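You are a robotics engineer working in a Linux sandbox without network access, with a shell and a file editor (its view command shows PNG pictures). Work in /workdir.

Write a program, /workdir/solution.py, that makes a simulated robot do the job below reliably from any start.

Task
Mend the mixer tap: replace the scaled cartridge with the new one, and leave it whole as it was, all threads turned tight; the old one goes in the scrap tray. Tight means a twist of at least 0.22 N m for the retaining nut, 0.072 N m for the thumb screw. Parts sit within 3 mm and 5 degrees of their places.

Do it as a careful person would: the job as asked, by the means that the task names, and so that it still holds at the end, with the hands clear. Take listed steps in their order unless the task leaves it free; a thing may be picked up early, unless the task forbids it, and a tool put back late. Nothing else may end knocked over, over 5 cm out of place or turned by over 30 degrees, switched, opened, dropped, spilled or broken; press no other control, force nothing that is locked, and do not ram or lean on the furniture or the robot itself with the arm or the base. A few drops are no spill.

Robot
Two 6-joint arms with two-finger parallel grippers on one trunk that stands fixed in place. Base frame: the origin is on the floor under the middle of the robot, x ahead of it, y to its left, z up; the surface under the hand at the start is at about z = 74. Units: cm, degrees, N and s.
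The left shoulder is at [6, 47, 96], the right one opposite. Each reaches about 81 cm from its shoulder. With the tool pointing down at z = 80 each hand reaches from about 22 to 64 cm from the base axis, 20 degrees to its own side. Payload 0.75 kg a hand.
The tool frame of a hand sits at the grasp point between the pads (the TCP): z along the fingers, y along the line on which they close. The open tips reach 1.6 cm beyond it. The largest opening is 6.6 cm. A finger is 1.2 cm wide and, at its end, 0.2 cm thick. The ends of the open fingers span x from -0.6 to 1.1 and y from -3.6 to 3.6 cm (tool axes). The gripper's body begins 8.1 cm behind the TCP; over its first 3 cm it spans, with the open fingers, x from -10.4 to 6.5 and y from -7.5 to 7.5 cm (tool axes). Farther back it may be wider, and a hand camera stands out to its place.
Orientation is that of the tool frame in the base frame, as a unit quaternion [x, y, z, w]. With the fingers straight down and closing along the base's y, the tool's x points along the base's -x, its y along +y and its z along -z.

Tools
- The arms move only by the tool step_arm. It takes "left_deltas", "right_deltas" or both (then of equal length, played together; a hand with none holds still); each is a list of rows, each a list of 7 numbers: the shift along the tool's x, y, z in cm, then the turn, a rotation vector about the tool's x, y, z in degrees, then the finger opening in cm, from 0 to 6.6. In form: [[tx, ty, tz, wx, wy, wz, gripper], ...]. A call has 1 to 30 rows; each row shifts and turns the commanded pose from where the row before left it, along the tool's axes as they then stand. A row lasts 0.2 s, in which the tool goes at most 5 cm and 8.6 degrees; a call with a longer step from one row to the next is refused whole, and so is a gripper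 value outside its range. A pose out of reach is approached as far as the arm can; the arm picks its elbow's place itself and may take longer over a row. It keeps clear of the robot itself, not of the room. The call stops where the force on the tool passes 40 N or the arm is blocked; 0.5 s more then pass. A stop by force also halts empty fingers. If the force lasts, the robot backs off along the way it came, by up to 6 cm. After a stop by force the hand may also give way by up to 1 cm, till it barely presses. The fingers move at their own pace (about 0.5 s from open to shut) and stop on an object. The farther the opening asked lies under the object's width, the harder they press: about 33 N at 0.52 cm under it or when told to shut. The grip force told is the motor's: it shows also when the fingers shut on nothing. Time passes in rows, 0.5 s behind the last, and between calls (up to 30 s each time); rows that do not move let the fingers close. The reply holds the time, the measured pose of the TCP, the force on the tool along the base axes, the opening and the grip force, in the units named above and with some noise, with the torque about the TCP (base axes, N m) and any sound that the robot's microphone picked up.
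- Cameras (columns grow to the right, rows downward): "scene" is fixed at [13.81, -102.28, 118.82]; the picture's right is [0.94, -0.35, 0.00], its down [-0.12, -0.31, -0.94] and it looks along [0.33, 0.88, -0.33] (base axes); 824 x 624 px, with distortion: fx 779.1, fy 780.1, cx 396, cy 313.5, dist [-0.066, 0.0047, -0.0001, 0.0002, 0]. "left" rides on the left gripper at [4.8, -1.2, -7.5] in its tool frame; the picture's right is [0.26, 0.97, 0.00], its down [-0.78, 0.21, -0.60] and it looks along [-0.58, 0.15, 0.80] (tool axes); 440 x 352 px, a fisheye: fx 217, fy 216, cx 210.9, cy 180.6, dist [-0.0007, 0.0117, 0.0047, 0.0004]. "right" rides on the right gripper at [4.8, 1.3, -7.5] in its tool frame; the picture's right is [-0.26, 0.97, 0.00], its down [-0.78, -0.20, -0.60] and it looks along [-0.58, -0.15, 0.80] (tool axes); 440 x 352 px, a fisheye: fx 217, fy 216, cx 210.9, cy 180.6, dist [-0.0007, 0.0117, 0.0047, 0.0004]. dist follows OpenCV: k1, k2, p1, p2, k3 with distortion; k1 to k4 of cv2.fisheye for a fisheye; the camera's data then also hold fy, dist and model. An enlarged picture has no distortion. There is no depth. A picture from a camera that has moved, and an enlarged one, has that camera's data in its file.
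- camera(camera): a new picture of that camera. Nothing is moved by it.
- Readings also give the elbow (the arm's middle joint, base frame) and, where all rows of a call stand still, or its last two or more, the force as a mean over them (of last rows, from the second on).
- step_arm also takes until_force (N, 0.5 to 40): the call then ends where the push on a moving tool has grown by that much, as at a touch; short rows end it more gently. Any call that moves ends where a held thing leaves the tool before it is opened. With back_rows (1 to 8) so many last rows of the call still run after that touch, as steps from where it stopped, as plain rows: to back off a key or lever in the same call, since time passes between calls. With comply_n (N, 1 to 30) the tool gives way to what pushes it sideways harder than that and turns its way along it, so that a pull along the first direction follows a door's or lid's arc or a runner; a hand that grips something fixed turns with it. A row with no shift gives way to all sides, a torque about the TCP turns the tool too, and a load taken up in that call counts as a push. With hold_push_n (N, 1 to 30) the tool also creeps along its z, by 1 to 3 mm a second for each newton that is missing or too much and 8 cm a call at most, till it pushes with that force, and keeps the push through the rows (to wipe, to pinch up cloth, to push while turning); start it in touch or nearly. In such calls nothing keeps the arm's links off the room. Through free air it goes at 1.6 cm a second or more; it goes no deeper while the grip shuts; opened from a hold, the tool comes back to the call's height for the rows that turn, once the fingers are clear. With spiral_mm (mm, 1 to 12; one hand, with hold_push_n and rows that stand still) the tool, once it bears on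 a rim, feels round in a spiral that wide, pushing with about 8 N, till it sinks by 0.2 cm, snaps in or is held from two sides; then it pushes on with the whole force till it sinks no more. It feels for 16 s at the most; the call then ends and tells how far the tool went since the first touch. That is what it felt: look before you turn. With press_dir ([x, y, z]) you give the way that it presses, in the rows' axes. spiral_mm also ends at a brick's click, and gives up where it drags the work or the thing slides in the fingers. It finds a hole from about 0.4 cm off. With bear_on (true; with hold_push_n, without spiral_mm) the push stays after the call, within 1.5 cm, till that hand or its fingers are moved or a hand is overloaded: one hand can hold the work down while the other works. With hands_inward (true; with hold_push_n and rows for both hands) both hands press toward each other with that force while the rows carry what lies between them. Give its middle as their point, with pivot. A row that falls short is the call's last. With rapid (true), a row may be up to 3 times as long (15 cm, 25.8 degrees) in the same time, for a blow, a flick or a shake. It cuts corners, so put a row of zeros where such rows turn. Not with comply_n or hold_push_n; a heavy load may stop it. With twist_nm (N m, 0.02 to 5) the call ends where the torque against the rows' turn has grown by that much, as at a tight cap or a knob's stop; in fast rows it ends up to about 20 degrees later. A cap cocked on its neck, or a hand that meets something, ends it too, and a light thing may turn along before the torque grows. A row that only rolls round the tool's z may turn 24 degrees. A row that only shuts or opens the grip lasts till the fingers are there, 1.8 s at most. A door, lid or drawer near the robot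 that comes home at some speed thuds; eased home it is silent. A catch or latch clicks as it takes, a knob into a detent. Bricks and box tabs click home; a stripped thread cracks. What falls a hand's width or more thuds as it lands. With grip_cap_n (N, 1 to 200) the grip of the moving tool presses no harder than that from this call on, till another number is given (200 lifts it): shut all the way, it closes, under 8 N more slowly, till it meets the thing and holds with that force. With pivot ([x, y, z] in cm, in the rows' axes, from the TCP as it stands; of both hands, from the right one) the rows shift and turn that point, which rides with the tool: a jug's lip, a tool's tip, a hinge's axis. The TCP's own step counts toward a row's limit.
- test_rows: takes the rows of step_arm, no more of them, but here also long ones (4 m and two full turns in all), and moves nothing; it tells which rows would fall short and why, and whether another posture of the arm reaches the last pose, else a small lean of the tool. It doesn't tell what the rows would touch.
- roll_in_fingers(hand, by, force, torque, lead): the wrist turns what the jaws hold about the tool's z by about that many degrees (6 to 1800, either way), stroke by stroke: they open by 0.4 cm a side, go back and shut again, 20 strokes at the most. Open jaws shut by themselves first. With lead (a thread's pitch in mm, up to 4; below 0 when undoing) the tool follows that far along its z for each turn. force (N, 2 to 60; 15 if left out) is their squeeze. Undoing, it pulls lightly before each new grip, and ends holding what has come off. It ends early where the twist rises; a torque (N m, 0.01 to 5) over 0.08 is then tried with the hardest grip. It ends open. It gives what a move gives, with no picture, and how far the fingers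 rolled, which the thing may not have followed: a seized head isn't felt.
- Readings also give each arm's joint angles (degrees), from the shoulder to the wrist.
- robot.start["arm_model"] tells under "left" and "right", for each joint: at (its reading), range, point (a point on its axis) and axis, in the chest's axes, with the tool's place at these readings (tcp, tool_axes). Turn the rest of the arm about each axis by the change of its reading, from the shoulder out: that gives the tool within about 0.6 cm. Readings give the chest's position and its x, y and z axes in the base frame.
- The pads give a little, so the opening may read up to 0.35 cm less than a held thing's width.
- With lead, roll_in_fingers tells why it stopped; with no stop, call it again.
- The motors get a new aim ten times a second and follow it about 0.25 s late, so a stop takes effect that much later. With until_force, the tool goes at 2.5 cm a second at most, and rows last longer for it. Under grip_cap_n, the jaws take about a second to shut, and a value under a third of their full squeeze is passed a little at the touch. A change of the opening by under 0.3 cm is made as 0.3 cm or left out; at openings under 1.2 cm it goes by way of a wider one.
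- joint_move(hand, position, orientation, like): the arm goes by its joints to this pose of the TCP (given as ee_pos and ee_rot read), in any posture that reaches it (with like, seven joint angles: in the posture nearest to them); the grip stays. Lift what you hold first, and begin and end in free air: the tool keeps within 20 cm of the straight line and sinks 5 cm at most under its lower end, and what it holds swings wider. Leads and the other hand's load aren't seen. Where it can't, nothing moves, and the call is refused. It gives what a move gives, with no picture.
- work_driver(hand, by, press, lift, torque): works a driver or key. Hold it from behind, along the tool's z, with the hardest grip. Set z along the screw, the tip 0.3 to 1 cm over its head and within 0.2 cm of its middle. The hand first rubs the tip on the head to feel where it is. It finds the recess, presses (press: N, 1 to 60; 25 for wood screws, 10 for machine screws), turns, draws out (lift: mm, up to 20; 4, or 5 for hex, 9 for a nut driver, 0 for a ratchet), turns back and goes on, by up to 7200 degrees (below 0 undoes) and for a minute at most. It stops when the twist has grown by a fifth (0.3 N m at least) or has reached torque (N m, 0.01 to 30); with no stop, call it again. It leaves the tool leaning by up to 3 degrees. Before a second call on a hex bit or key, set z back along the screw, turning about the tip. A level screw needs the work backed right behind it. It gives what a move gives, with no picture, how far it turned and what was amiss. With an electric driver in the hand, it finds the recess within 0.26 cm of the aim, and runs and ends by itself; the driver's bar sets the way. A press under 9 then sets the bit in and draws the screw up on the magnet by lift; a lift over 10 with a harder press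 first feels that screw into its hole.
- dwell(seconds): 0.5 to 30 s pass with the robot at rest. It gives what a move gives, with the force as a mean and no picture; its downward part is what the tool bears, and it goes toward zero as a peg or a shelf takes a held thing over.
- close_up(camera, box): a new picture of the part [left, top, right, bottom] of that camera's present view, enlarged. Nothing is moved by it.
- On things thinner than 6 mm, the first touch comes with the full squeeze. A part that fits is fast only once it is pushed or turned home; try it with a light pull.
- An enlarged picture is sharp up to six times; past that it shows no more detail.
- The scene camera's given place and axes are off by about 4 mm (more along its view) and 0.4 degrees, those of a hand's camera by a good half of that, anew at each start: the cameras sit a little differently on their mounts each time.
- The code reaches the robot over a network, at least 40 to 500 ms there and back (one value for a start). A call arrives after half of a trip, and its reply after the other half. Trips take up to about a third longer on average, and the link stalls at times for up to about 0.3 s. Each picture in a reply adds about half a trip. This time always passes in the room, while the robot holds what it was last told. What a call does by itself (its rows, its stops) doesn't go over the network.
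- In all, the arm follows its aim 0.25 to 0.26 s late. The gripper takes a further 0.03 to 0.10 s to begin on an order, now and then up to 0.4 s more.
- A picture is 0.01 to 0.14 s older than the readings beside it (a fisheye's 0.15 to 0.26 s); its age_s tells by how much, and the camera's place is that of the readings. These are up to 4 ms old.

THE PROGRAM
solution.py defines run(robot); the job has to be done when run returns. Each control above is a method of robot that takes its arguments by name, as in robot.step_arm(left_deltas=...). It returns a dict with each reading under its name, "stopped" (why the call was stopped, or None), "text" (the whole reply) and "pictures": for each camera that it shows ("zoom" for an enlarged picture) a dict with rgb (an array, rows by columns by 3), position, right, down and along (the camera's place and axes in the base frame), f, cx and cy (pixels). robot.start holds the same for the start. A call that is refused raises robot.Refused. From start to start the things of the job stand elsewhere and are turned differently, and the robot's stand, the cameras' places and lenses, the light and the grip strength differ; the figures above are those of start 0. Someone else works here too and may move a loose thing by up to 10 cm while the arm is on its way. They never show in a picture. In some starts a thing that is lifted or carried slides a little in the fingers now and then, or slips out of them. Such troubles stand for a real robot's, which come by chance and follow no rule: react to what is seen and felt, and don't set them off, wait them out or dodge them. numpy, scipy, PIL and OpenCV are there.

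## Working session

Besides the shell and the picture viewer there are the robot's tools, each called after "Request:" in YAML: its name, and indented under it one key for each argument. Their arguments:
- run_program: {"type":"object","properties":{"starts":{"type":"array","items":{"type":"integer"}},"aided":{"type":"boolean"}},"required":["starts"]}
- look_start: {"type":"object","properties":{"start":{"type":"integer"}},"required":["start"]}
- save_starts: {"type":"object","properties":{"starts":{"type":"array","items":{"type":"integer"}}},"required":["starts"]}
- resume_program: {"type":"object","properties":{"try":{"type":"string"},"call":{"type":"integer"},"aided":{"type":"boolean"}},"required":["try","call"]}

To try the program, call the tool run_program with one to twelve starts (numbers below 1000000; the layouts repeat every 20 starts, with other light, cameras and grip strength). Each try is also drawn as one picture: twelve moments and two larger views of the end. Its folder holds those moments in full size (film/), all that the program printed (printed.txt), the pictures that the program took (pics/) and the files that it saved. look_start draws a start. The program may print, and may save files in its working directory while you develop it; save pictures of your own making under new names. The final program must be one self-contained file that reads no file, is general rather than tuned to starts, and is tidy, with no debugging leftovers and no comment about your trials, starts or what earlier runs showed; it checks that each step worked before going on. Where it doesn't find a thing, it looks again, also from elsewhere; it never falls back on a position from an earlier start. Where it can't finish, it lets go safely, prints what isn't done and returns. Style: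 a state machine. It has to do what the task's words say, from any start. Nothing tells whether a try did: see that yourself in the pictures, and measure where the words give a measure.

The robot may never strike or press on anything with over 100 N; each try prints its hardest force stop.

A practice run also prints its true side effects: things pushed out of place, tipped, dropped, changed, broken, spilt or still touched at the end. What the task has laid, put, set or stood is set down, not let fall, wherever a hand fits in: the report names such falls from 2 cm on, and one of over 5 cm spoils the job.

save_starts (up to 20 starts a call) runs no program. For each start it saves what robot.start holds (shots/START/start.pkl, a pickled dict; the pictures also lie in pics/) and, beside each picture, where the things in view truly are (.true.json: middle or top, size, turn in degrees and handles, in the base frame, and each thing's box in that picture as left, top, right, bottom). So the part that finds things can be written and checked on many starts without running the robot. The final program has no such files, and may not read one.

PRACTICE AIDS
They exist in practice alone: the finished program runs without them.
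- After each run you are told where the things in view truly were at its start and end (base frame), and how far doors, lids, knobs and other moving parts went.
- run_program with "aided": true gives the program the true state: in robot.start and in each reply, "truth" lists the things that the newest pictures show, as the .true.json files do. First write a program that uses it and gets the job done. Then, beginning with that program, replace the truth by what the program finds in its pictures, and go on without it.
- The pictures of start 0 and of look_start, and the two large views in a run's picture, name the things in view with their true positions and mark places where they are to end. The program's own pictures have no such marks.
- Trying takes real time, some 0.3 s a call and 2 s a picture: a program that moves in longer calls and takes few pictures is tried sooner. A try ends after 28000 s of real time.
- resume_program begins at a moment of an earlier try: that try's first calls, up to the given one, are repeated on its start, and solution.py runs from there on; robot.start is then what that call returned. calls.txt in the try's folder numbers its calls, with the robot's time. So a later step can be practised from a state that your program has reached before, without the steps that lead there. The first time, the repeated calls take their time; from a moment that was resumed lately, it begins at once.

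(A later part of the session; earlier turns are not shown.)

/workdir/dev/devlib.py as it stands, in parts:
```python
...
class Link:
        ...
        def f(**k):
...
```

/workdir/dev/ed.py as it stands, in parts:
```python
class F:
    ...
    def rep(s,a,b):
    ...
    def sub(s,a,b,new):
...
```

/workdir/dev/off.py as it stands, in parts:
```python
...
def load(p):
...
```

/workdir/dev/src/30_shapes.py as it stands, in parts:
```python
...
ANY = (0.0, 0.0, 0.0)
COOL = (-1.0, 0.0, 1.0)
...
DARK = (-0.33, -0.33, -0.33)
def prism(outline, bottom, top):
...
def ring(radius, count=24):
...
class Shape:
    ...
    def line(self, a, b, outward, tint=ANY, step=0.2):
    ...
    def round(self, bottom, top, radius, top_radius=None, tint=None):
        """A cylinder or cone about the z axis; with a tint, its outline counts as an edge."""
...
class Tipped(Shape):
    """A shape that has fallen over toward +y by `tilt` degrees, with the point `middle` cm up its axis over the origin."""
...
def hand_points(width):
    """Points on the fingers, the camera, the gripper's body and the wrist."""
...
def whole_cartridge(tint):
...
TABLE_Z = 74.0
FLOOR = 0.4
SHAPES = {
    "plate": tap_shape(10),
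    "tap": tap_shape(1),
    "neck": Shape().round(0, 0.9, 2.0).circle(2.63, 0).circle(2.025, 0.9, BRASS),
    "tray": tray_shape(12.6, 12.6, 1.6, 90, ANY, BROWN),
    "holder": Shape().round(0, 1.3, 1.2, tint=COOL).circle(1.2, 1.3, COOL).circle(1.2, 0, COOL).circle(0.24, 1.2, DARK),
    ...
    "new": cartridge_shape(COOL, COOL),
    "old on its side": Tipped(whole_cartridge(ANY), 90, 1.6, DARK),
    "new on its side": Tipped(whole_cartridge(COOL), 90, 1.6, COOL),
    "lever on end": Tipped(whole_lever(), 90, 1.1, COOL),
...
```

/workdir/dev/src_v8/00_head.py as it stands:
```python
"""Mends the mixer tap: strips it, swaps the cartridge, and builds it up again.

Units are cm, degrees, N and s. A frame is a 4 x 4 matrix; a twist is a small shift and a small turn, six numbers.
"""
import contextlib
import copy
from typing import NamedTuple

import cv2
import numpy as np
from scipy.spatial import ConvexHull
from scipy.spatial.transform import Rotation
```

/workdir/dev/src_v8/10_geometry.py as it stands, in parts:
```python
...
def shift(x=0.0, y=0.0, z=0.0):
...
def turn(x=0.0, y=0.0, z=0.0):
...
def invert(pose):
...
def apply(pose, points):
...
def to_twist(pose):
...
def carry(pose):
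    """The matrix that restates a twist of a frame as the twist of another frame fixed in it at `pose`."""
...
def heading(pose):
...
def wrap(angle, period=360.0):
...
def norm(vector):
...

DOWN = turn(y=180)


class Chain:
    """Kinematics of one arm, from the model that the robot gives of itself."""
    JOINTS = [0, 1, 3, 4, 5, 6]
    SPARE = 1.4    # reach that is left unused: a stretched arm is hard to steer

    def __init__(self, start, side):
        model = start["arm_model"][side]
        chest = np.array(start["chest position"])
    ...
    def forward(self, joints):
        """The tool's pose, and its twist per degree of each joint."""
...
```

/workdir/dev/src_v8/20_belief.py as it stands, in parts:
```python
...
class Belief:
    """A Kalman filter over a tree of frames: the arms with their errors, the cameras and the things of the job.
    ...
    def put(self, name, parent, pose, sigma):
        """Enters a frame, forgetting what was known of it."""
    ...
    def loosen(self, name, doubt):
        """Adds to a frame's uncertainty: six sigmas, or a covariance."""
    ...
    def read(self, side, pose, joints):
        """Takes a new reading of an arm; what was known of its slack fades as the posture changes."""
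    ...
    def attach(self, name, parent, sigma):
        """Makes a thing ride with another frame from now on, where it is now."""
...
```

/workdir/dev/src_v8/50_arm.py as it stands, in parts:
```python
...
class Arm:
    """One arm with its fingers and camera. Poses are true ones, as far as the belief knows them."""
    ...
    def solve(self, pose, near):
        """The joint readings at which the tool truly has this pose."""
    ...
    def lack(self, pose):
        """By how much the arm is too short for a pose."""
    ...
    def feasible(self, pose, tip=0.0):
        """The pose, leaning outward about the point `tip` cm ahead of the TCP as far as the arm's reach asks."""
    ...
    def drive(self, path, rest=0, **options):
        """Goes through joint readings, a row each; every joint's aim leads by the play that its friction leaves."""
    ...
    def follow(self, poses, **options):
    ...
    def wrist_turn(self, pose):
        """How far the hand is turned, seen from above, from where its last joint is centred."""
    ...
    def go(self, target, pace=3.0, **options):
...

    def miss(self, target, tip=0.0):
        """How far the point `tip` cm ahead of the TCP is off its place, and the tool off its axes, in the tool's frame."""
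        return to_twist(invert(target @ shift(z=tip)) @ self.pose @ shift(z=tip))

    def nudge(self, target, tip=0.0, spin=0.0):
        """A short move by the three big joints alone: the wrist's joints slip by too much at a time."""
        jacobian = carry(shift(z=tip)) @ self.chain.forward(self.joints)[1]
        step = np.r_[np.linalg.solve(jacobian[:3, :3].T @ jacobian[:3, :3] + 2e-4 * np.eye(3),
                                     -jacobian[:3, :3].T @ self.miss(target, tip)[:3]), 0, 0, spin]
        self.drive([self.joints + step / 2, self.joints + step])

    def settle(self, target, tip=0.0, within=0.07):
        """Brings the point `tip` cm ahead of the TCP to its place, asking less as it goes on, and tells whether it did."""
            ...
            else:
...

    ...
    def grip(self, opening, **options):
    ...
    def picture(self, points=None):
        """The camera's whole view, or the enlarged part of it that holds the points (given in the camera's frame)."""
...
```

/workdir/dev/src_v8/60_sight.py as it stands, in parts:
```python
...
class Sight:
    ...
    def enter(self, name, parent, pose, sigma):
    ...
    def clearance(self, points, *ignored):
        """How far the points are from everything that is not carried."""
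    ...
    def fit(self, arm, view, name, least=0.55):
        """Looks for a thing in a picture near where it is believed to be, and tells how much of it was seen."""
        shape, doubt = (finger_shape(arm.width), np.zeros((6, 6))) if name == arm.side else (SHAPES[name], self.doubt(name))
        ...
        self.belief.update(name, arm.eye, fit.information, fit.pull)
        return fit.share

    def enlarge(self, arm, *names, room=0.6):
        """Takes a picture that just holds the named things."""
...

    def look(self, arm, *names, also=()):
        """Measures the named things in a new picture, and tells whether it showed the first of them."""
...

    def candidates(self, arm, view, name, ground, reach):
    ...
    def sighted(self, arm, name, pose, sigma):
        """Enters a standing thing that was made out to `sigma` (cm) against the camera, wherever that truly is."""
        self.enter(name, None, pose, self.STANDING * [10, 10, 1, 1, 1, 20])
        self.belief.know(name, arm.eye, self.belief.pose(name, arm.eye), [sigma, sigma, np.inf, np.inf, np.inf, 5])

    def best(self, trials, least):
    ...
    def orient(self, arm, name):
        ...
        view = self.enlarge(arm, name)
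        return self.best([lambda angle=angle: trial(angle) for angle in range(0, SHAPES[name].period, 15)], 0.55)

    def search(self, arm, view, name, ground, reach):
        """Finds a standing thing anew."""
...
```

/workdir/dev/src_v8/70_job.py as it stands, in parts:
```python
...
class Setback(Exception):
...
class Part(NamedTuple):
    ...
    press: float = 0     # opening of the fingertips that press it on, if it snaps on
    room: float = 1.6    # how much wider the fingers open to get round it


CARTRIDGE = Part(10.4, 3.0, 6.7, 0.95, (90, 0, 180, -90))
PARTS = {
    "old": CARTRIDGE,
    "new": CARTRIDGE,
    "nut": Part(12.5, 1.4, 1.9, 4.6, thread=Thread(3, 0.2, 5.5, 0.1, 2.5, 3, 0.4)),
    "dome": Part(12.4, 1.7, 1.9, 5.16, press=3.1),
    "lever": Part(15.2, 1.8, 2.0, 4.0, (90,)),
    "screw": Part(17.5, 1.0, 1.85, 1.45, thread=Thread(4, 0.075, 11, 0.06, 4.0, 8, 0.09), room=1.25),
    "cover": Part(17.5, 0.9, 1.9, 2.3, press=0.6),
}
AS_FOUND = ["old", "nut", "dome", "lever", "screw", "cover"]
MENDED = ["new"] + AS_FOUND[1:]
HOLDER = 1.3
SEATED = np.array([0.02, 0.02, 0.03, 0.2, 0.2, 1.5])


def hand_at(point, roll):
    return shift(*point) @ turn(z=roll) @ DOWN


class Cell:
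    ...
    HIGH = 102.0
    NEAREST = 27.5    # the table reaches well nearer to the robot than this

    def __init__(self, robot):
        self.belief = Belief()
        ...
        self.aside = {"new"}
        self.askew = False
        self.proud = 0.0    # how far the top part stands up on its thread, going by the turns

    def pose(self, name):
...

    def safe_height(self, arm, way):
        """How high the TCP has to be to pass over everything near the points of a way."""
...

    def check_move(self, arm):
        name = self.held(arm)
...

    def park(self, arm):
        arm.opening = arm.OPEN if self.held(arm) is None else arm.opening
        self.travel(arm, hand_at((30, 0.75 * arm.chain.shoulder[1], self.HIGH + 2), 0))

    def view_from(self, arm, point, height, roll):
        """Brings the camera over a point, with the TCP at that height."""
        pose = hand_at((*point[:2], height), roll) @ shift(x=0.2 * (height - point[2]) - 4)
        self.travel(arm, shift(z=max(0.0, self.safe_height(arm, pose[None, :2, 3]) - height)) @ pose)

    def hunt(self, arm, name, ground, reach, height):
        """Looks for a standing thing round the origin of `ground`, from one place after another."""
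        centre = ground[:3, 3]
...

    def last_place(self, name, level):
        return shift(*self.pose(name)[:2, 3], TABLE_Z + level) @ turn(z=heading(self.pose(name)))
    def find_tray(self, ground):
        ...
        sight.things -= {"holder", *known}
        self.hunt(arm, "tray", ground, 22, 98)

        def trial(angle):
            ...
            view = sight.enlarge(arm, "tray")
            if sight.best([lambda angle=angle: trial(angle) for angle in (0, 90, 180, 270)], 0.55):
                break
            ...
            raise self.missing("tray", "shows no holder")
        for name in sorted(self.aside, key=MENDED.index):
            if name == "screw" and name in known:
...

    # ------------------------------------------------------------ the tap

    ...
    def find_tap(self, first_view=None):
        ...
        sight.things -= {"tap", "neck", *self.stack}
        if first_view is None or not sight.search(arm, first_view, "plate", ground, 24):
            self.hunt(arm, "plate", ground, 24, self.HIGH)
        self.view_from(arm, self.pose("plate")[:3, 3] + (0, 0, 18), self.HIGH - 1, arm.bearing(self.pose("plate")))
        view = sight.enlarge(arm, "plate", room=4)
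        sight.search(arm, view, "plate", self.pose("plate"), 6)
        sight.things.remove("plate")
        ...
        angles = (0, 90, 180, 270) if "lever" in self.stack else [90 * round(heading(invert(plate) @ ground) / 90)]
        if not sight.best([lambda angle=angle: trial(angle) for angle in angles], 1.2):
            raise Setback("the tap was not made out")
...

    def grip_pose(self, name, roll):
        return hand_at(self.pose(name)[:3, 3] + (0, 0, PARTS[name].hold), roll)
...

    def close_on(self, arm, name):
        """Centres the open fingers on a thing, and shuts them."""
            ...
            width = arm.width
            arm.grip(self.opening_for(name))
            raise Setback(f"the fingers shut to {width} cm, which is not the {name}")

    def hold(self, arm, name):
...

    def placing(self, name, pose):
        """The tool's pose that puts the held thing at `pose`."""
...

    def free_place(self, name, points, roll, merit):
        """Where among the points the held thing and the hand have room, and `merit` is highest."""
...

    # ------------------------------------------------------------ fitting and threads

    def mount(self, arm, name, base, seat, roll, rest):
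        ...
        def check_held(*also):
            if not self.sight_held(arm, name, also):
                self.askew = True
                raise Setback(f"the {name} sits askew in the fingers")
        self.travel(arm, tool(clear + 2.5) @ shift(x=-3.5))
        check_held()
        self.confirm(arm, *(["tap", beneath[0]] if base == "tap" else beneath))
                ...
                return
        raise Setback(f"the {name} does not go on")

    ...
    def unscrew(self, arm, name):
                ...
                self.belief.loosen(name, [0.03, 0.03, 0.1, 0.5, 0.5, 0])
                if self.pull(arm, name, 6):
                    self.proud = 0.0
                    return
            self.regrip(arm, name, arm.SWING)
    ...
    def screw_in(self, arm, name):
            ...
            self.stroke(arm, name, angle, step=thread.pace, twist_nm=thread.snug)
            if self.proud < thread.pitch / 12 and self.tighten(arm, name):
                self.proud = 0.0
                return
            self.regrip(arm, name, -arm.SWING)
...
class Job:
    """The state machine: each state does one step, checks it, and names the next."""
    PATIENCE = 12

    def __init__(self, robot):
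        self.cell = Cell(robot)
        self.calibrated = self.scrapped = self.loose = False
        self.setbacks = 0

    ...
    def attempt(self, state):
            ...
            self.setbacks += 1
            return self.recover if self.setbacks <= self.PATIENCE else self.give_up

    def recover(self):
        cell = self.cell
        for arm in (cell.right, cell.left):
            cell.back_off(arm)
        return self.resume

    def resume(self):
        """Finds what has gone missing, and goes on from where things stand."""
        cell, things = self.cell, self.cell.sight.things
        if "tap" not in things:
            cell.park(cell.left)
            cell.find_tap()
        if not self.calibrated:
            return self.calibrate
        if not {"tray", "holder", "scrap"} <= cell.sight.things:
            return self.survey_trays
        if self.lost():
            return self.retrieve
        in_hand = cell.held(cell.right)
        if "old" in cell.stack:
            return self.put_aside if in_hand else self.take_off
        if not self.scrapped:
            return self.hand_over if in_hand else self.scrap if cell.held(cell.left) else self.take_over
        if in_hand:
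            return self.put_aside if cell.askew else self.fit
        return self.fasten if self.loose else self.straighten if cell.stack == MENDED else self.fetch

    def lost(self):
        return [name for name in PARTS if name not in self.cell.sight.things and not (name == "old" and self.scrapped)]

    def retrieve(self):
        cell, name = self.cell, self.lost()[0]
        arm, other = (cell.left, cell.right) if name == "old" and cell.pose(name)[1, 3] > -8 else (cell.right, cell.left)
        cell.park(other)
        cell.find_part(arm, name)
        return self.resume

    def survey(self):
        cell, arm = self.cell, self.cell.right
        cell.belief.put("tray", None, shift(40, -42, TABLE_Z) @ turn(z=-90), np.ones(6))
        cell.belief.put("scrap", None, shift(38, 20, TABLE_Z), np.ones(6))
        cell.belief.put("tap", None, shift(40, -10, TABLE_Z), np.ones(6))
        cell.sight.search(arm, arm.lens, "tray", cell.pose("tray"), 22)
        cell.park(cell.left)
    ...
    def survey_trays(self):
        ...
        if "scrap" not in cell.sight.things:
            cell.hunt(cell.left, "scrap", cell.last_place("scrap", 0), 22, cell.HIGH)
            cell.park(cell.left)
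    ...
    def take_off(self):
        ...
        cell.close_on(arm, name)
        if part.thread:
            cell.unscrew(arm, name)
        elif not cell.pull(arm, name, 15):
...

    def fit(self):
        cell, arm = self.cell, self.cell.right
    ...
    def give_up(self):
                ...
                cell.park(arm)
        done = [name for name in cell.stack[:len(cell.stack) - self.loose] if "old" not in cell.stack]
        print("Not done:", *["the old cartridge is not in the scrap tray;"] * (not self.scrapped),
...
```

```bash
cd /workdir/dev; python3 - <<'EOF'
from ed import F
with F('src/30_shapes.py') as f:
    f.rep('Tipped(whole_cartridge(ANY), 90, 1.6, DARK)', 'Tipped(whole_cartridge(ANY), 90, 4.5, DARK)')
    f.rep('Tipped(whole_cartridge(COOL), 90, 1.6, COOL)', 'Tipped(whole_cartridge(COOL), 90, 4.5, COOL)')
with F('src/00_head.py') as f:
    f.rep('import copy\n', 'import copy\nfrom functools import partial\n')
with F('src/10_geometry.py') as f:
    f.rep('''DOWN = turn(y=180)
''', '''DOWN = turn(y=180)


def hand_at(point, roll):
    return shift(*point) @ turn(z=roll) @ DOWN


def leans(hand):
    return hand[2, 2] > -0.93
''')
with F('src/50_arm.py') as f:
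    f.sub('    def miss(self', '    def settle(', '''    def miss(self, target, tip=0.0):
        """How far the point `tip` cm ahead of the TCP is off its place, along the base axes, and the tool off its axes."""
        pose = self.pose
        return np.r_[apply(pose, [0, 0, tip]) - apply(target, [0, 0, tip]), to_twist(invert(target) @ pose)[3:]]

    def nudge(self, target, tip=0.0, spin=0.0):
        """A short move by the three big joints alone: the wrist's joints slip by too much at a time."""
        jacobian = self.pose[:3, :3] @ (carry(shift(z=tip)) @ self.chain.forward(self.joints)[1])[:3, :3]
        step = np.linalg.solve(jacobian.T @ jacobian + 2e-4 * np.eye(3), -jacobian.T @ self.miss(target, tip)[:3])
        self.drive([self.joints + np.r_[step, 0, 0, spin] * part for part in (0.5, 1)])

''')
with F('src/60_sight.py') as f:
    f.rep('''    SLIDE =''', '''    TOTTER = np.array([0, 0, 0.15, 3, 3, 0])
    SLIDE =''')
    f.rep('''and tells how much of it was seen."""''', '''and tells how well it was seen, from 0 to 1."""''')
    f.rep('''        return fit.share

''', '''        return fit.share - fit.surprise ** 2 / 200

''')
    f.rep('''self.STANDING * [10, 10, 1, 1, 1, 20])''', '''self.STANDING * [10, 10, 1, 1, 1, 20] + self.TOTTER * (name in FALLEN))''')
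    f.rep('''[lambda angle=angle: trial(angle) for angle in range(0, SHAPES[name].period, 15)]''', '''[partial(trial, angle) for angle in range(0, SHAPES[name].period, 15)]''')
    f.sub('    def search(', None, '''    def search(self, arm, view, ground, reach, *names):
        """Finds a standing thing anew, as whichever of the named shapes fits best."""
        def trial(name, pose):
            self.sighted(arm, name, pose, 0.6)
            return self.fit(arm, view, name, 0.5)
        return self.best([partial(trial, name, pose) for name in names
                          for pose in self.candidates(arm, view, name, ground, reach)], 0.5)
''')
    f.rep('''    def look(self, arm, *names, also=()):''', '''    def around(self, arm, point, radius):
        """Takes a picture of what stands on the ground round a point."""
        return arm.picture(apply(invert(self.belief.pose(arm.eye)), point + prism(ring(radius, 8), 0, 3)))

    def look(self, arm, *names, also=()):''')

with F('src/70_job.py') as f:
    f.rep('''    room: float = 1.6    # how much wider the fingers open to get round it
''', '''    room: float = 1.6    # how much wider the fingers open to get round it
    righted: str = None  # what a fallen part becomes when it is turned up by a quarter turn or less


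def fallen(hold, width, righted):
    return Part(0, 0, hold, width, (-90, 90), righted=righted)


FALLEN = {
    "old on its side": fallen(2.45, 2.3, None),
    "new on its side": fallen(2.45, 2.3, "new"),
    "lever on its back": fallen(2.3, 4.0, "lever on end"),
    "lever on end": fallen(2.7, 4.0, "lever"),
    "screw on its head": fallen(1.8, 1.45, "screw on its side"),
    "screw on its side": fallen(1.8, 1.45, "screw"),
    "screw aslant": fallen(1.9, 1.45, "screw"),
    "screw on its tip": fallen(2.8, 1.45, "screw"),
}''')
    f.rep('''}

CARTRIDGE''', '''}
CARTRIDGE''') if '''}

CARTRIDGE''' in f.s else None
    f.rep('PARTS = {', 'PARTS = FALLEN | {')
    f.rep('''def hand_at(point, roll):
    return shift(*point) @ turn(z=roll) @ DOWN
''', '''def rests(part):
    """The names of the ways in which a part can come to rest."""
    return [name for name in PARTS if name.split()[0] == part]
''')
    f.rep('''    NEAREST = 27.5    # the table reaches well nearer to the robot than this
''', '''    NEAREST = 27.5    # the table reaches well nearer to the robot than this
    SAG = np.array([0.3, 0.3, 0.3, 1.5, 1.5, 1.0])    # how differently the wrist may give when the hand leans
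''')
    f.rep('''        self.askew = False
        self.proud = 0.0    # how far the top part stands up on its thread, going by the turns
''', '''        self.lean = 0       # of the hand in its present grip, toward its camera
        self.flaws = 0      # how many reasons there are not to fit the held part as it is held
        self.proud = 0.0    # how far the top part stands over its seat
''')
    f.sub('    def safe_height(', '    def check_move(', '''    def found(self, part):
        return next((name for name in rests(part) if name in self.sight.things), None)

    def safe_height(self, arm, way, near=11):
        """How high the TCP has to be to pass over everything near the points of a way."""
        name, height = self.held(arm), TABLE_Z
        hang = 1.6 if name is None else apply(self.belief.local[name], SHAPES[name].corners)[:, 2].max() + (name == "screw")
        for other in self.sight.things - {name}:
            corners = apply(self.pose(other), SHAPES[other].corners)
            gaps = np.linalg.norm(corners[:, None, :2] - way, axis=-1).min(axis=1)
            height = max(height, *(corners[:, 2] + 1.5 + np.select([gaps < near, gaps < near + 4], [max(hang, 1.6), -5], -99)))
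        return height

    def travel(self, arm, target):
        """Goes up, across with the hand upright, and down."""
        start = arm.pose
        way = np.linspace(start[:2, 3], target[:2, 3], 30)
        height = max(start[2, 3], target[2, 3], self.safe_height(arm, way, 20 if leans(start) or leans(target) else 11))
        ends = [shift(z=height - pose[2, 3]) @ pose for pose in (start, target)]
        upright = [hand_at(pose[:3, 3], heading(pose @ DOWN)) if leans(pose) else pose for pose in ends]
        poses = [start]
        for pose in (ends[0], *upright, ends[1]):
            if norm(to_twist(invert(poses[-1]) @ pose) * [1, 1, 1, 0.2, 0.2, 0.2]) > 0.3:
                poses += arm.line(pose, poses[-1])
        arm.follow(poses[1:] + arm.line(target, poses[-1]), rest=1)
        self.belief.loosen(arm.side, self.SAG * leans(target))
        self.check_move(arm)

    def forget(self, name):
        """Keeps only the last place of a thing, so that it is looked for anew."""
        self.sight.things.discard(name)
        self.belief.put(name.split()[0], None, self.pose(name), np.zeros(6))

    def missing(self, name, what="is not where it was"):
        self.forget(name)
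        return Setback(f"the {name} {what}")

''')
    f.sub('    def view_from(', '    def last_place(', '''    def view_from(self, arm, point, height, roll, back=0.0):
        """Brings the camera over a point, or so far `back` from it, with the TCP at that height if that is safe."""
        pose = hand_at((*point[:2], height), roll) @ shift(x=0.2 * (height - point[2]) - 4 + back)
        self.travel(arm, shift(z=max(0.0, self.safe_height(arm, pose[None, :2, 3]) - height)) @ pose)

    def hunt(self, arm, ground, *names):
        """Looks for a standing thing round the origin of `ground`, from one place after another."""
        small = names[0] in PARTS
        for count, offset in enumerate([(0, 0), (-8, 8), (-8, -8), (6, 0), *ring(18, 6)]):
            spot = shift(*offset) @ ground
            point = spot[:3, 3]
            if count == 0 or (point[0] > 20 and arm.lack(hand_at(point + (0, 0, 20), 0)) < 4):
                self.view_from(arm, point, 94 if small else 100, arm.bearing(spot) + (0, 70, -70)[count % 3])
                view = self.sight.around(arm, point, 10) if small else arm.picture()
                if self.sight.search(arm, view, spot, 16 if small else 24, *names):
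                    return
        raise Setback(f"the {names[0].split()[0]} was not found")

''')
    f.rep('''        self.hunt(arm, "tray", ground, 22, 98)
''', '''        self.hunt(arm, ground, "tray")
''')
    f.rep('''[lambda angle=angle: trial(angle) for angle in (0, 90, 180, 270)]''', '''[partial(trial, angle) for angle in (0, 90, 180, 270)]''')
    f.rep('''[lambda angle=angle: trial(angle) for angle in angles]''', '''[partial(trial, angle) for angle in angles]''')
    f.sub('        for name in sorted(self.aside', '    # ------------------------------------------------------------ the tap', '''        for name in sorted(self.aside):
            if name != "screw":
                sight.search(arm, view, self.pose("tray") @ shift(z=FLOOR), 17, name)
            elif name in known:
                sight.enter(name, "holder", shift(z=HOLDER), SEATED * 2)
                self.belief.attach(name, None, np.zeros(6))

    def lies_on(self, name, base):
        return np.all(np.abs(self.belief.pose(name, base)[:2, 3]) < SHAPES[base].corners[:, :2].max(axis=0))

    def find_part(self, arm, part):
        """Finds a part that has been moved or dropped, however it has come to rest."""
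        if self.aside.intersection(rests(part)):
            self.find_tray(self.last_place("tray", 0))
        names = [name for name in rests(part) if name != "screw"]
        if not self.found(part):
            self.hunt(arm, self.last_place(part if part in self.belief.local else "tray", FLOOR / 2), *names)
        self.aside -= set(rests(part))
        self.identify(arm, self.found(part))

    def identify(self, arm, name):
        """Makes out how a part rests: from above, and then from close by its side."""
        part = name.split()[0]
        for height, back in ((88, 0), (81, 5)):
            place = self.last_place(name, FLOOR * any(self.lies_on(name, base) for base in ("tray", "scrap", "tap")))
            bearing = arm.bearing(place)
            self.view_from(arm, place[:3, 3], height, bearing + wrap(heading(place) - bearing, 180), back)
            self.forget(name)
            ground = shift(*place[:3, 3]) @ turn(z=bearing + 180)
            view = self.sight.around(arm, place[:3, 3], 2.5 + np.ptp(SHAPES[part].corners, axis=0).max())
            if not self.sight.search(arm, view, ground, 5, *(name for name in rests(part) if name != "screw")):
                raise Setback(f"the {part} was not made out")
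            name = self.found(part)
        if part != "old":
            self.aside.add(name)

    def find_seated(self, name, base, seat):
        """Looks whether a part that was lost over the tap or the holder has dropped onto it."""
        if name not in self.belief.local or norm(self.belief.pose(name, base)[:2, 3]) > 7:
            return False
        arm, part, angle = self.right, PARTS[name], heading(self.belief.pose(name, base))
        above = self.pose(base)[:3, 3] + (0, 0, seat + part.depth + part.hold + 2.5)

        def trial(height):
            self.sight.enter(name, base, shift(z=seat + height) @ turn(z=angle), [0.12, 0.12, 0.4, 3, 3, 8])
            return self.sight.fit(arm, view, name)
        for swing in (50, -50):
            self.travel(arm, hand_at(above, arm.bearing(self.pose(base)) + swing))
            self.confirm(arm, base)
            view = self.sight.around(arm, self.pose(base)[:3, 3] + (0, 0, seat), 4 + 4 * (name == "lever"))
            heights = [self.belief.pose(name, base)[2, 3] - seat] if self.found(name) else np.arange(0, part.depth + 0.5, 0.7)
            if not self.sight.best([partial(trial, height) for height in heights], 0.62):
                self.forget(name)
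                return False
        return True

''')
    f.rep('''not sight.search(arm, first_view, "plate", ground, 24):
            self.hunt(arm, "plate", ground, 24, self.HIGH)''', '''not sight.search(arm, first_view, ground, 24, "plate"):
            self.hunt(arm, ground, "plate")''')
    f.rep('''sight.search(arm, view, "plate", self.pose("plate"), 6)''', '''sight.search(arm, view, self.pose("plate"), 6, "plate")''')
    f.sub('    def grip_pose(', '    def close_on(', '''    def grip_pose(self, name, roll, lean=None):
        """The tool's pose round a part; the pads' middle lies a little to the camera's side of the tool's axis."""
        lean = self.lean if lean is None else lean
        pads = hand_at(self.pose(name)[:3, 3] + (0, 0, PARTS[name].hold - 1.2 + lean / 240), roll) @ turn(y=-lean)
        return pads @ shift(-0.35 * (lean > 0 or name in FALLEN), 0, -1.2)

    def room(self, arm, pose, width, *ignored):
        """How much room the hand has in a pose, among the things and in its wrist, which can lean only sideways."""
        swing = abs(arm.wrist_turn(pose))
        wrist = min(4 - abs(swing - 95) / 10, 1 - arm.lack(pose)) if leans(pose) else 4 - 8 * (swing > arm.SWING + 1)
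        return min(wrist, self.sight.clearance(apply(pose, hand_points(width)), *ignored))

    def can_right(self, name, in_hand):
        """Whether a fallen part that lies so in the hand can be turned up without leaning the hand too far."""
        righted = PARTS[name].righted
        return righted is not None and (in_hand @ SHAPES[name].rest @ invert(SHAPES[righted].rest))[2, 2] < -0.62

    def choose_grip(self, arm, name, wanted, leanings):
        """The hand's heading and lean for a grip: with room for the hand, upright if it may be, near the wanted heading."""
        rolls = [heading(self.pose(name)) + roll for roll in PARTS[name].rolls] or wanted + np.arange(0, 360, 30)
        beneath = [name, "holder", "tap", "neck", *self.stack] if name in self.stack else [name, "holder"]
        options = []
        for roll, lean in ((roll, lean) for roll in rolls for lean in leanings):
            pose = self.grip_pose(name, roll, lean)
            room = self.room(arm, pose, self.opening_for(name), *beneath)
            gain = 300 * min(room, 1.0) + 550 * self.can_right(name, invert(pose) @ self.pose(name))
            options.append((gain - 300 * (lean > 0) - lean - abs(wrap(roll - wanted)), room, roll, lean))
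        _, room, roll, lean = max(options)
        if room < -0.6:
            raise Setback(f"the hand has no room round the {name}")
        return roll, lean

    def approach(self, arm, name, wanted):
        """Brings the open fingers round a thing, looking at it on the way."""
        roll, self.lean = self.choose_grip(arm, name, wanted, [0] if name in self.stack else [0, 30, 48])
        arm.opening = self.opening_for(name)
        self.travel(arm, shift(z=3.5 + (name in self.stack)) @ self.grip_pose(name, roll))
        if name in self.stack:
            self.sight_tap(arm)
            self.sight.look(arm, name)
        elif not (self.sight.orient if PARTS[name] is CARTRIDGE else self.sight.look)(arm, name):
            raise self.missing(name)
        roll, _ = self.choose_grip(arm, name, wanted if PARTS[name].rolls and not self.lean else roll, [self.lean])
        miss = arm.miss(arm.feasible(self.grip_pose(name, roll), 1.6), 1.6)
        if self.lean and norm(miss[3:]) > 45:
            self.travel(arm, shift(z=3.5) @ self.grip_pose(name, roll))
        if norm(miss[:2]) > 0.4 or abs(miss[5]) > 5 or self.lean:
            arm.go(shift(z=3 - self.lean / 48) @ self.grip_pose(name, roll), pace=1, rest=1)
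            self.sight.look(arm, name)
        arm.go(shift(z=0.2) @ self.grip_pose(name, roll), pace=0.6)
        self.check_move(arm)

''')
    f.rep('''        self.askew = False
        self.belief.attach(name, arm.side''', '''        self.flaws = int(self.lean > 0 or name in FALLEN)
        self.belief.attach(name, arm.side''')
    f.rep('''    def placing(self, name, pose):''', '''    def regard_as(self, arm, name, other):
        """Goes on with the held part under the name of another way to rest."""
        self.sight.enter(other, name, SHAPES[name].rest @ invert(SHAPES[other].rest), np.zeros(6))
        self.belief.attach(other, arm.side, np.zeros(6))
        self.sight.things.remove(name)
        return other

    def placing(self, name, pose):''')
    f.rep('''        arm.grip(self.opening_for(name))

    def withdraw''', '''        arm.grip(min(arm.OPEN, arm.width + PARTS[name].room))

    def withdraw''')
    f.sub('    def free_place(', '    # ------------------------------------------------------------ fitting', '''    def free_place(self, arm, name, points, roll, merit=lambda point: 0):
        """Among the points, where the held thing has room, and the hand now and for righting it, and `merit` is highest."""
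        def worth(place):
            pose = self.upright(name, *place)
            hand = self.placing(name, pose)
            room = min(self.room(arm, hand, arm.width + 1.6), self.sight.clearance(apply(pose, SHAPES[name].corners)))
            if PARTS[name].righted:
                room = min(room, self.room(arm, pose @ righting, arm.width + 1.6))
            return 30 * min(room, 1.2) + 4 * min(room, 3.5) + merit(place[0])
        righting = hand_at((0, 0, PARTS[name].hold - 1), -90) @ turn(y=-48) @ shift(z=-1.2)
        sideways = arm.bearing(shift(*np.mean(points, axis=0))) + np.array([-110, -80, 80, 110])
        return max(((point, roll) for roll in (sideways if self.lean or PARTS[name].righted else [roll]) for point in points),
                   key=worth)

    def put_in(self, arm, name, tray):
        """Stands the held part on a free spot in a tray, and tells the name that it goes by."""
        name = self.regard_as(arm, name, "screw on its tip") if name == "screw" else name
        roll = -90 if tray == "tray" else arm.bearing(self.pose(tray))
        self.view_from(arm, self.pose(tray)[:3, 3], 92, roll)
        self.sight_held(arm, name)
        self.confirm(arm, tray)
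        x, y, _ = SHAPES[tray].corners.max(axis=0) - 3.5
        points = apply(self.pose(tray), [(x * i / 6, y * j / 6, FLOOR) for i in range(-6, 7) for j in range(-6, 7)])
        place = self.free_place(arm, name, points, roll, lambda point: -0.1 * norm(point - self.pose("tap")[:3, 3]))
        self.set_down(arm, name, self.upright(name, *place))
        return name

''')
    f.rep('''                self.askew = True
                raise Setback(f"the {name} sits askew in the fingers")
        self.travel(arm, tool(clear + 2.5) @ shift(x=-3.5))
''', '''                self.flaws += 1
                raise Setback(f"the {name} sits askew in the fingers")
        self.travel(arm, shift(*3.5 * turn(z=heading(tool(0) @ DOWN))[:3, 0]) @ tool(clear + 2.5))
''')
    f.rep('''        raise Setback(f"the {name} does not go on")''', '''        self.flaws += 1
        raise Setback(f"the {name} does not go on")''')
    f.rep('PATIENCE = 12', 'PATIENCE = 20')
    f.rep('''            return self.recover if self.setbacks <= self.PATIENCE else self.give_up
''', '''            return self.recover
''')
    f.sub('''        cell, things = self.cell, self.cell.sight.things
        if "tap" not in things:''', '    def survey(self):', '''        cell = self.cell
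        if self.setbacks > self.PATIENCE:
            return self.give_up
        if "tap" not in cell.sight.things:
            cell.park(cell.left)
            cell.find_tap()
        if not self.calibrated:
            return self.calibrate
        if not {"tray", "holder", "scrap"} <= cell.sight.things:
            return self.survey_trays
        if self.lost():
            return self.retrieve
        if cell.held(cell.left):
            return self.scrap
        if cell.held(cell.right) in rests("old"):
            return self.hand_over
        if cell.held(cell.right):
            return self.put_aside if cell.flaws or "old" in cell.stack else self.fit
        if self.fallen():
            return self.stand_up
        if self.loose:
            return self.fasten
        if cell.proud or "old" in cell.stack:
            return self.take_off
        return self.take_over if not self.scrapped else self.straighten if cell.stack == MENDED else self.fetch

    def lost(self):
        return [part for part in MENDED + ["old"] * (not self.scrapped) if not self.cell.found(part)]

    def fallen(self):
        return [name for name, part in FALLEN.items() if part.righted and name in self.cell.sight.things]

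    def arm_for(self, name):
        """The arm that is to go for a part, with the other one out of its way."""
        cell = self.cell
        left = name in rests("old") and cell.left.lack(hand_at((*cell.pose(name)[:2, 3], 84), 0)) < 2.5
        cell.park(cell.right if left else cell.left)
        return cell.left if left else cell.right

    def retrieve(self):
        cell, part = self.cell, self.lost()[0]
        cell.park(cell.left)
        next_up = (MENDED if self.scrapped else AS_FOUND)[len(cell.stack):][:1]
        if [part] == next_up and cell.find_seated(part, "tap", PARTS[part].seat):
            cell.stack.append(part)
            cell.proud = max(0.01, cell.belief.pose(part, "tap")[2, 3] - PARTS[part].seat)
        elif part == "screw" and cell.find_seated(part, "holder", HOLDER):
            cell.belief.attach(part, None, np.zeros(6))
            cell.aside.add(part)
        else:
            cell.find_part(self.arm_for(part), part)
            self.scrapped |= part == "old" and cell.lies_on(cell.found(part), "scrap")
            cell.park(cell.left)
        return self.resume

    def stand_up(self):
        """Takes a fallen part with the hand leaning, so that leaning the other way turns it up.

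        Where the hand has no room to lean, it only moves the part to a place where it has.
        """
        cell, arm, name = self.cell, self.cell.right, self.fallen()[0]
        self.setbacks += 1
        cell.pick_up(arm, name, heading(cell.pose(name)) - 90)
        if cell.can_right(name, cell.belief.local[name]):
            cell.regard_as(arm, name, PARTS[name].righted)
        return self.put_aside

''')
    f.rep('''cell.sight.search(arm, arm.lens, "tray", cell.pose("tray"), 22)''', '''cell.sight.search(arm, arm.lens, cell.pose("tray"), 22, "tray")''')
    f.rep('''cell.hunt(cell.left, "scrap", cell.last_place("scrap", 0), 22, cell.HIGH)''', '''cell.hunt(cell.left, cell.last_place("scrap", 0), "scrap")''')
    f.sub('''        if part.thread:
            cell.unscrew(arm, name)''', '    def fit(self):', '''        if part.thread and cell.proud < part.thread.length + 0.4:
            cell.unscrew(arm, name)
        elif not cell.pull(arm, name, 15):
            raise Setback(f"the {name} does not come off")
        cell.stack.pop()
        cell.proud = 0.0
        cell.lift(arm, name, part.depth + 0.7)
        return self.resume

    def put_aside(self):
        cell, arm = self.cell, self.cell.right
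        name = cell.held(arm)
        if name == "screw" and cell.flaws < 3:
            _, roll = cell.free_place(arm, name, [cell.pose("holder")[:3, 3] + (0, 0, HOLDER + 1)], -90)
            cell.mount(arm, name, "holder", HOLDER, roll, 0.0)
            cell.let_go(arm, name)
            cell.aside.add(name)
            cell.withdraw(arm, 3)
            cell.confirm(arm, name)
        elif (name := cell.put_in(arm, name, "tray")) in FALLEN:
            cell.identify(arm, name)
        else:
            cell.aside.add(name)
        return self.resume

    def hand_over(self):
        """The right arm cannot reach the scrap tray: it sets the old cartridge down where the left one can take it."""
        cell, arm = self.cell, self.cell.right
        name = cell.held(arm)
        points = [np.array([x, y, TABLE_Z]) for x in np.arange(cell.NEAREST, 52) for y in range(-12, 12)
                  if arm.lack(hand_at((x, y, 84), 0)) < 0]

        def merit(point):
            return 0.3 * min(point[0], 33) - 3 * max(0, cell.left.lack(hand_at(point + (0, 0, 10), 0)))
        cell.set_down(arm, name, cell.upright(name, *cell.free_place(arm, name, points, cell.left.bearing(shift(35, 0)), merit)))
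        return self.take_over

    def take_over(self):
        cell, name = self.cell, self.cell.found("old")
        arm, place = self.arm_for(name), cell.pose(name)
        self.setbacks += arm is cell.right
        cell.view_from(arm, place[:3, 3] + (0, 0, 6), 90, arm.bearing(place))
        cell.sight.look(arm, "tap", arm.side)
        cell.pick_up(arm, name, arm.bearing(place))
        return self.resume

    def scrap(self):
        cell, arm = self.cell, self.cell.left
        cell.put_in(arm, cell.held(arm), "scrap")
        self.scrapped = True
        cell.park(arm)
        return self.resume

    def fetch(self):
        cell, arm = self.cell, self.cell.right
        name = MENDED[len(cell.stack)]
        cell.pick_up(arm, name, 0 if PARTS[name].rolls else -90)
        return self.resume

''')
    f.rep('''        self.loose = False
        cell.withdraw''', '''        cell.proud, self.loose = 0.0, False
        cell.withdraw''')
    f.rep('''                if self.pull(arm, name, 6):
                    self.proud = 0.0
                    return''', '''                if self.pull(arm, name, 6):
                    return''')
    f.rep('''            if self.proud < thread.pitch / 12 and self.tighten(arm, name):
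                self.proud = 0.0
                return''', '''            if self.proud < thread.pitch / 12 and self.tighten(arm, name):
                return''')
EOF
cd /workdir; python3 dev/build.py; cd dev; python3 chk.py; sed -n '/^class Part/,/^class Cell/p' src/70_job.py; grep -n "lack" /workdir/runs/02[4-7]*/log.txt | head -3
```

```text
long lines []
class Part(NamedTuple):
    seat: float          # height of its foot over the table when it is fitted
    depth: float         # how far it slides on from the first touch to its seat
    hold: float          # height of the TCP over its foot
    width: float         # opening of the fingers on it
    rolls: tuple = ()    # headings of the hand against its own; any, if none is given
    thread: Thread = None
    press: float = 0     # opening of the fingertips that press it on, if it snaps on
    room: float = 1.6    # how much wider the fingers open to get round it
    righted: str = None  # what a fallen part becomes when it is turned up by a quarter turn or less


def fallen(hold, width, righted):
    return Part(0, 0, hold, width, (-90, 90), righted=righted)


FALLEN = {
    "old on its side": fallen(2.45, 2.3, None),
    "new on its side": fallen(2.45, 2.3, "new"),
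    "lever on its back": fallen(2.3, 4.0, "lever on end"),
    "lever on end": fallen(2.7, 4.0, "lever"),
    "screw on its head": fallen(1.8, 1.45, "screw on its side"),
    "screw on its side": fallen(1.8, 1.45, "screw"),
    "screw aslant": fallen(1.9, 1.45, "screw"),
    "screw on its tip": fallen(2.8, 1.45, "screw"),
}
CARTRIDGE = Part(10.4, 3.0, 6.7, 0.95, (90, 0, 180, -90))
PARTS = FALLEN | {
    "old": CARTRIDGE,
    "new": CARTRIDGE,
    "nut": Part(12.5, 1.4, 1.9, 4.6, thread=Thread(3, 0.2, 5.5, 0.1, 2.5, 3, 0.4)),
    "dome": Part(12.4, 1.7, 1.9, 5.16, press=3.1),
    "lever": Part(15.2, 1.8, 2.0, 4.0, (90,)),
    "screw": Part(17.5, 1.0, 1.85, 1.45, thread=Thread(4, 0.075, 11, 0.06, 4.0, 8, 0.09), room=1.25),
    "cover": Part(17.5, 0.9, 1.9, 2.3, press=0.6),
}
AS_FOUND = ["old", "nut", "dome", "lever", "screw", "cover"]
MENDED = ["new"] + AS_FOUND[1:]
HOLDER = 1.3
SEATED = np.array([0.02, 0.02, 0.03, 0.2, 0.2, 1.5])


def rests(part):
    """The names of the ways in which a part can come to rest."""
    return [name for name in PARTS if name.split()[0] == part]


class Cell:
```

```bash
cd /workdir/dev; python3 - <<'EOF'
from ed import F
with F('src/70_job.py') as f:
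    f.sub('    def park(self, arm):', '    def hunt(', '''    def park(self, arm):
        arm.opening = arm.opening if self.held(arm) else arm.OPEN
        self.travel(arm, hand_at((30, 0.75 * arm.chain.shoulder[1], self.HIGH + 2), 0))

    def view_from(self, arm, point, height, roll, back=0.0):
        """Brings the camera over a point, with the TCP at that height if that is safe; an empty hand stands `back` from it."""
        arm.opening, back = (arm.opening, 0.0) if self.held(arm) else (arm.OPEN, back)
        pose = hand_at((*point[:2], height), roll) @ shift(x=0.2 * (height - point[2]) - 4 + back)
        self.travel(arm, shift(z=max(0.0, self.safe_height(arm, pose[None, :2, 3]) - height)) @ pose)

''')
    f.rep('''        above = self.pose(base)[:3, 3] + (0, 0, seat + part.depth + part.hold + 2.5)
''', '''        point = self.pose(base)[:3, 3] + (0, 0, seat)
''')
    f.rep('''            self.travel(arm, hand_at(above, arm.bearing(self.pose(base)) + swing))
''', '''            self.view_from(arm, point, point[2] + part.depth + part.hold + 3, arm.bearing(self.pose(base)) + swing, 3)
''')
    f.rep('''self.sight.around(arm, self.pose(base)[:3, 3] + (0, 0, seat), 4 + 4 * (name == "lever"))''', '''self.sight.around(arm, point + (0, 0, part.hold - 1.5), 4 + 4 * (name == "lever"))''')
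    f.rep('''cell.stack[:len(cell.stack) - self.loose] if''', '''cell.stack[:len(cell.stack) - (self.loose or cell.proud > 0)] if''')
EOF
cd /workdir; python3 dev/build.py; cd dev; python3 chk.py; grep -h -A12 "set_down right old" /workdir/runs/02[456]*/log.txt | grep "creep" | cut -c1-110 | head -40
python3 - <<'EOF'
exec(open('off.py').read())
import pickle
for s in (0,5,11):
    st=pickle.load(open(f'/workdir/shots/{s}/start.pkl','rb'))
    class R: start=st
    a=Arm(R,Belief(),'left'); r=Arm(R,Belief(),'right')
    print(s,a.chain.reach,a.chain.wrist)
    for x in (28,33,40,48): print(x,[round(a.lack(hand_at((x,y,84),0)),1) for y in (-16,-12,-8,-4,0,4,8)],[round(r.lack(hand_at((x,y,84),0)),1) for y in (-16,-12,-8,-4,0,4,8)])
EOF
```

```text
long lines []
[268 496s]   creep -1.8 3 -> False p[31.54  3.22 80.46] F[ -5.7 -11.7   0.5] Tz 0.02 q6 123.9 w 0.91 32.9  
[284 478s]   creep -1.8 3 -> False p[27.74  7.13 80.84] F[-1.8 -4.2  4.4] Tz 0.03 q6 126.5 w 0.94 33.2  
[265 496s]   creep -1.8 3 -> False p[27.72 -7.04 80.87] F[-2.  -3.9  1.6] Tz -0.06 q6 120.3 w 0.92 32.7  
[291 530s]   creep -1.8 3 -> False p[27.59 -7.82 80.8 ] F[-3.2 -5.6  1.8] Tz 0.04 q6 120.6 w 0.92 33.3  
[242 454s]   creep -1.8 3 -> False p[33.59  1.05 80.49] F[-3.2 -6.   2.4] Tz -0.01 q6 120.6 w 0.92 33.2  
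[260 480s]   creep -1.8 3 -> False p[32.77  5.21 80.73] F[1.8 2.2 4.2] Tz -0.02 q6 122.3 w 0.92 31.1  
[267 453s]   creep -1.8 3 -> False p[33.76  1.24 80.54] F[-4.7 -9.3  1.7] Tz -0.02 q6 119.2 w 0.93 32.8  
[266 470s]   creep -1.8 3 -> False p[33.49 -1.   80.72] F[-5.7 -9.9  0.2] Tz 0.02 q6 117.3 w 0.92 32.1  
[258 446s]   creep -1.8 3 -> False p[32.91  4.12 80.57] F[ -5.3 -11.7   1.9] Tz 0.02 q6 118.6 w 0.93 32.6  
[271 487s]   creep -1.8 3 -> False p[27.68 -7.67 80.6 ] F[-2.1 -5.9  2.8] Tz -0.02 q6 119.1 w 0.92 29.0  
[287 598s]   creep -1.8 3 -> False p[27.68 -7.46 80.87] F[-2.3 -3.   1.6] Tz 0.01 q6 119.0 w 0.93 32.3  
[264 541s]   creep -1.8 3 -> False p[31.84  5.25 80.5 ] F[0.4 1.2 2.6] Tz 0.01 q6 122.5 w 0.91 32.6  
0 59.177747030234435 [ -0.     0.01 -19.97]
28 [8.0, 4.3, 0.6, -3.1, -6.7, -10.2, -13.7] [-20.3, -17.1, -13.7, -10.2, -6.7, -3.1, 0.6]
33 [9.8, 6.2, 2.6, -0.9, -4.4, -7.8, -11.1] [-17.3, -14.3, -11.1, -7.8, -4.4, -0.9, 2.6]
40 [12.8, 9.4, 6.0, 2.6, -0.6, -3.8, -6.8] [-12.5, -9.7, -6.8, -3.8, -0.6, 2.6, 6.0]
48 [16.9, 13.7, 10.5, 7.4, 4.3, 1.4, -1.3] [-6.4, -3.9, -1.3, 1.5, 4.4, 7.4, 10.5]
5 59.19433460678699 [ -0.01   0.   -19.97]
28 [8.0, 4.3, 0.6, -3.1, -6.7, -10.2, -13.7] [-20.3, -17.1, -13.7, -10.2, -6.7, -3.1, 0.6]
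33 [9.8, 6.2, 2.6, -0.9, -4.4, -7.8, -11.1] [-17.3, -14.3, -11.1, -7.8, -4.4, -0.9, 2.6]
40 [12.8, 9.4, 6.0, 2.6, -0.6, -3.8, -6.8] [-12.5, -9.7, -6.8, -3.8, -0.6, 2.6, 6.0]
48 [16.9, 13.7, 10.5, 7.4, 4.3, 1.4, -1.3] [-6.4, -3.9, -1.3, 1.4, 4.3, 7.4, 10.5]
11 59.19005562604766 [ -0.01  -0.   -19.97]
28 [8.0, 4.3, 0.6, -3.1, -6.7, -10.2, -13.7] [-20.3, -17.1, -13.7, -10.2, -6.7, -3.1, 0.6]
33 [9.8, 6.2, 2.6, -0.9, -4.4, -7.8, -11.1] [-17.3, -14.3, -11.1, -7.8, -4.4, -0.9, 2.6]
40 [12.8, 9.4, 6.0, 2.6, -0.6, -3.8, -6.8] [-12.5, -9.7, -6.8, -3.8, -0.6, 2.6, 6.0]
48 [16.9, 13.7, 10.5, 7.4, 4.3, 1.4, -1.3] [-6.4, -3.9, -1.3, 1.5, 4.4, 7.4, 10.5]
```

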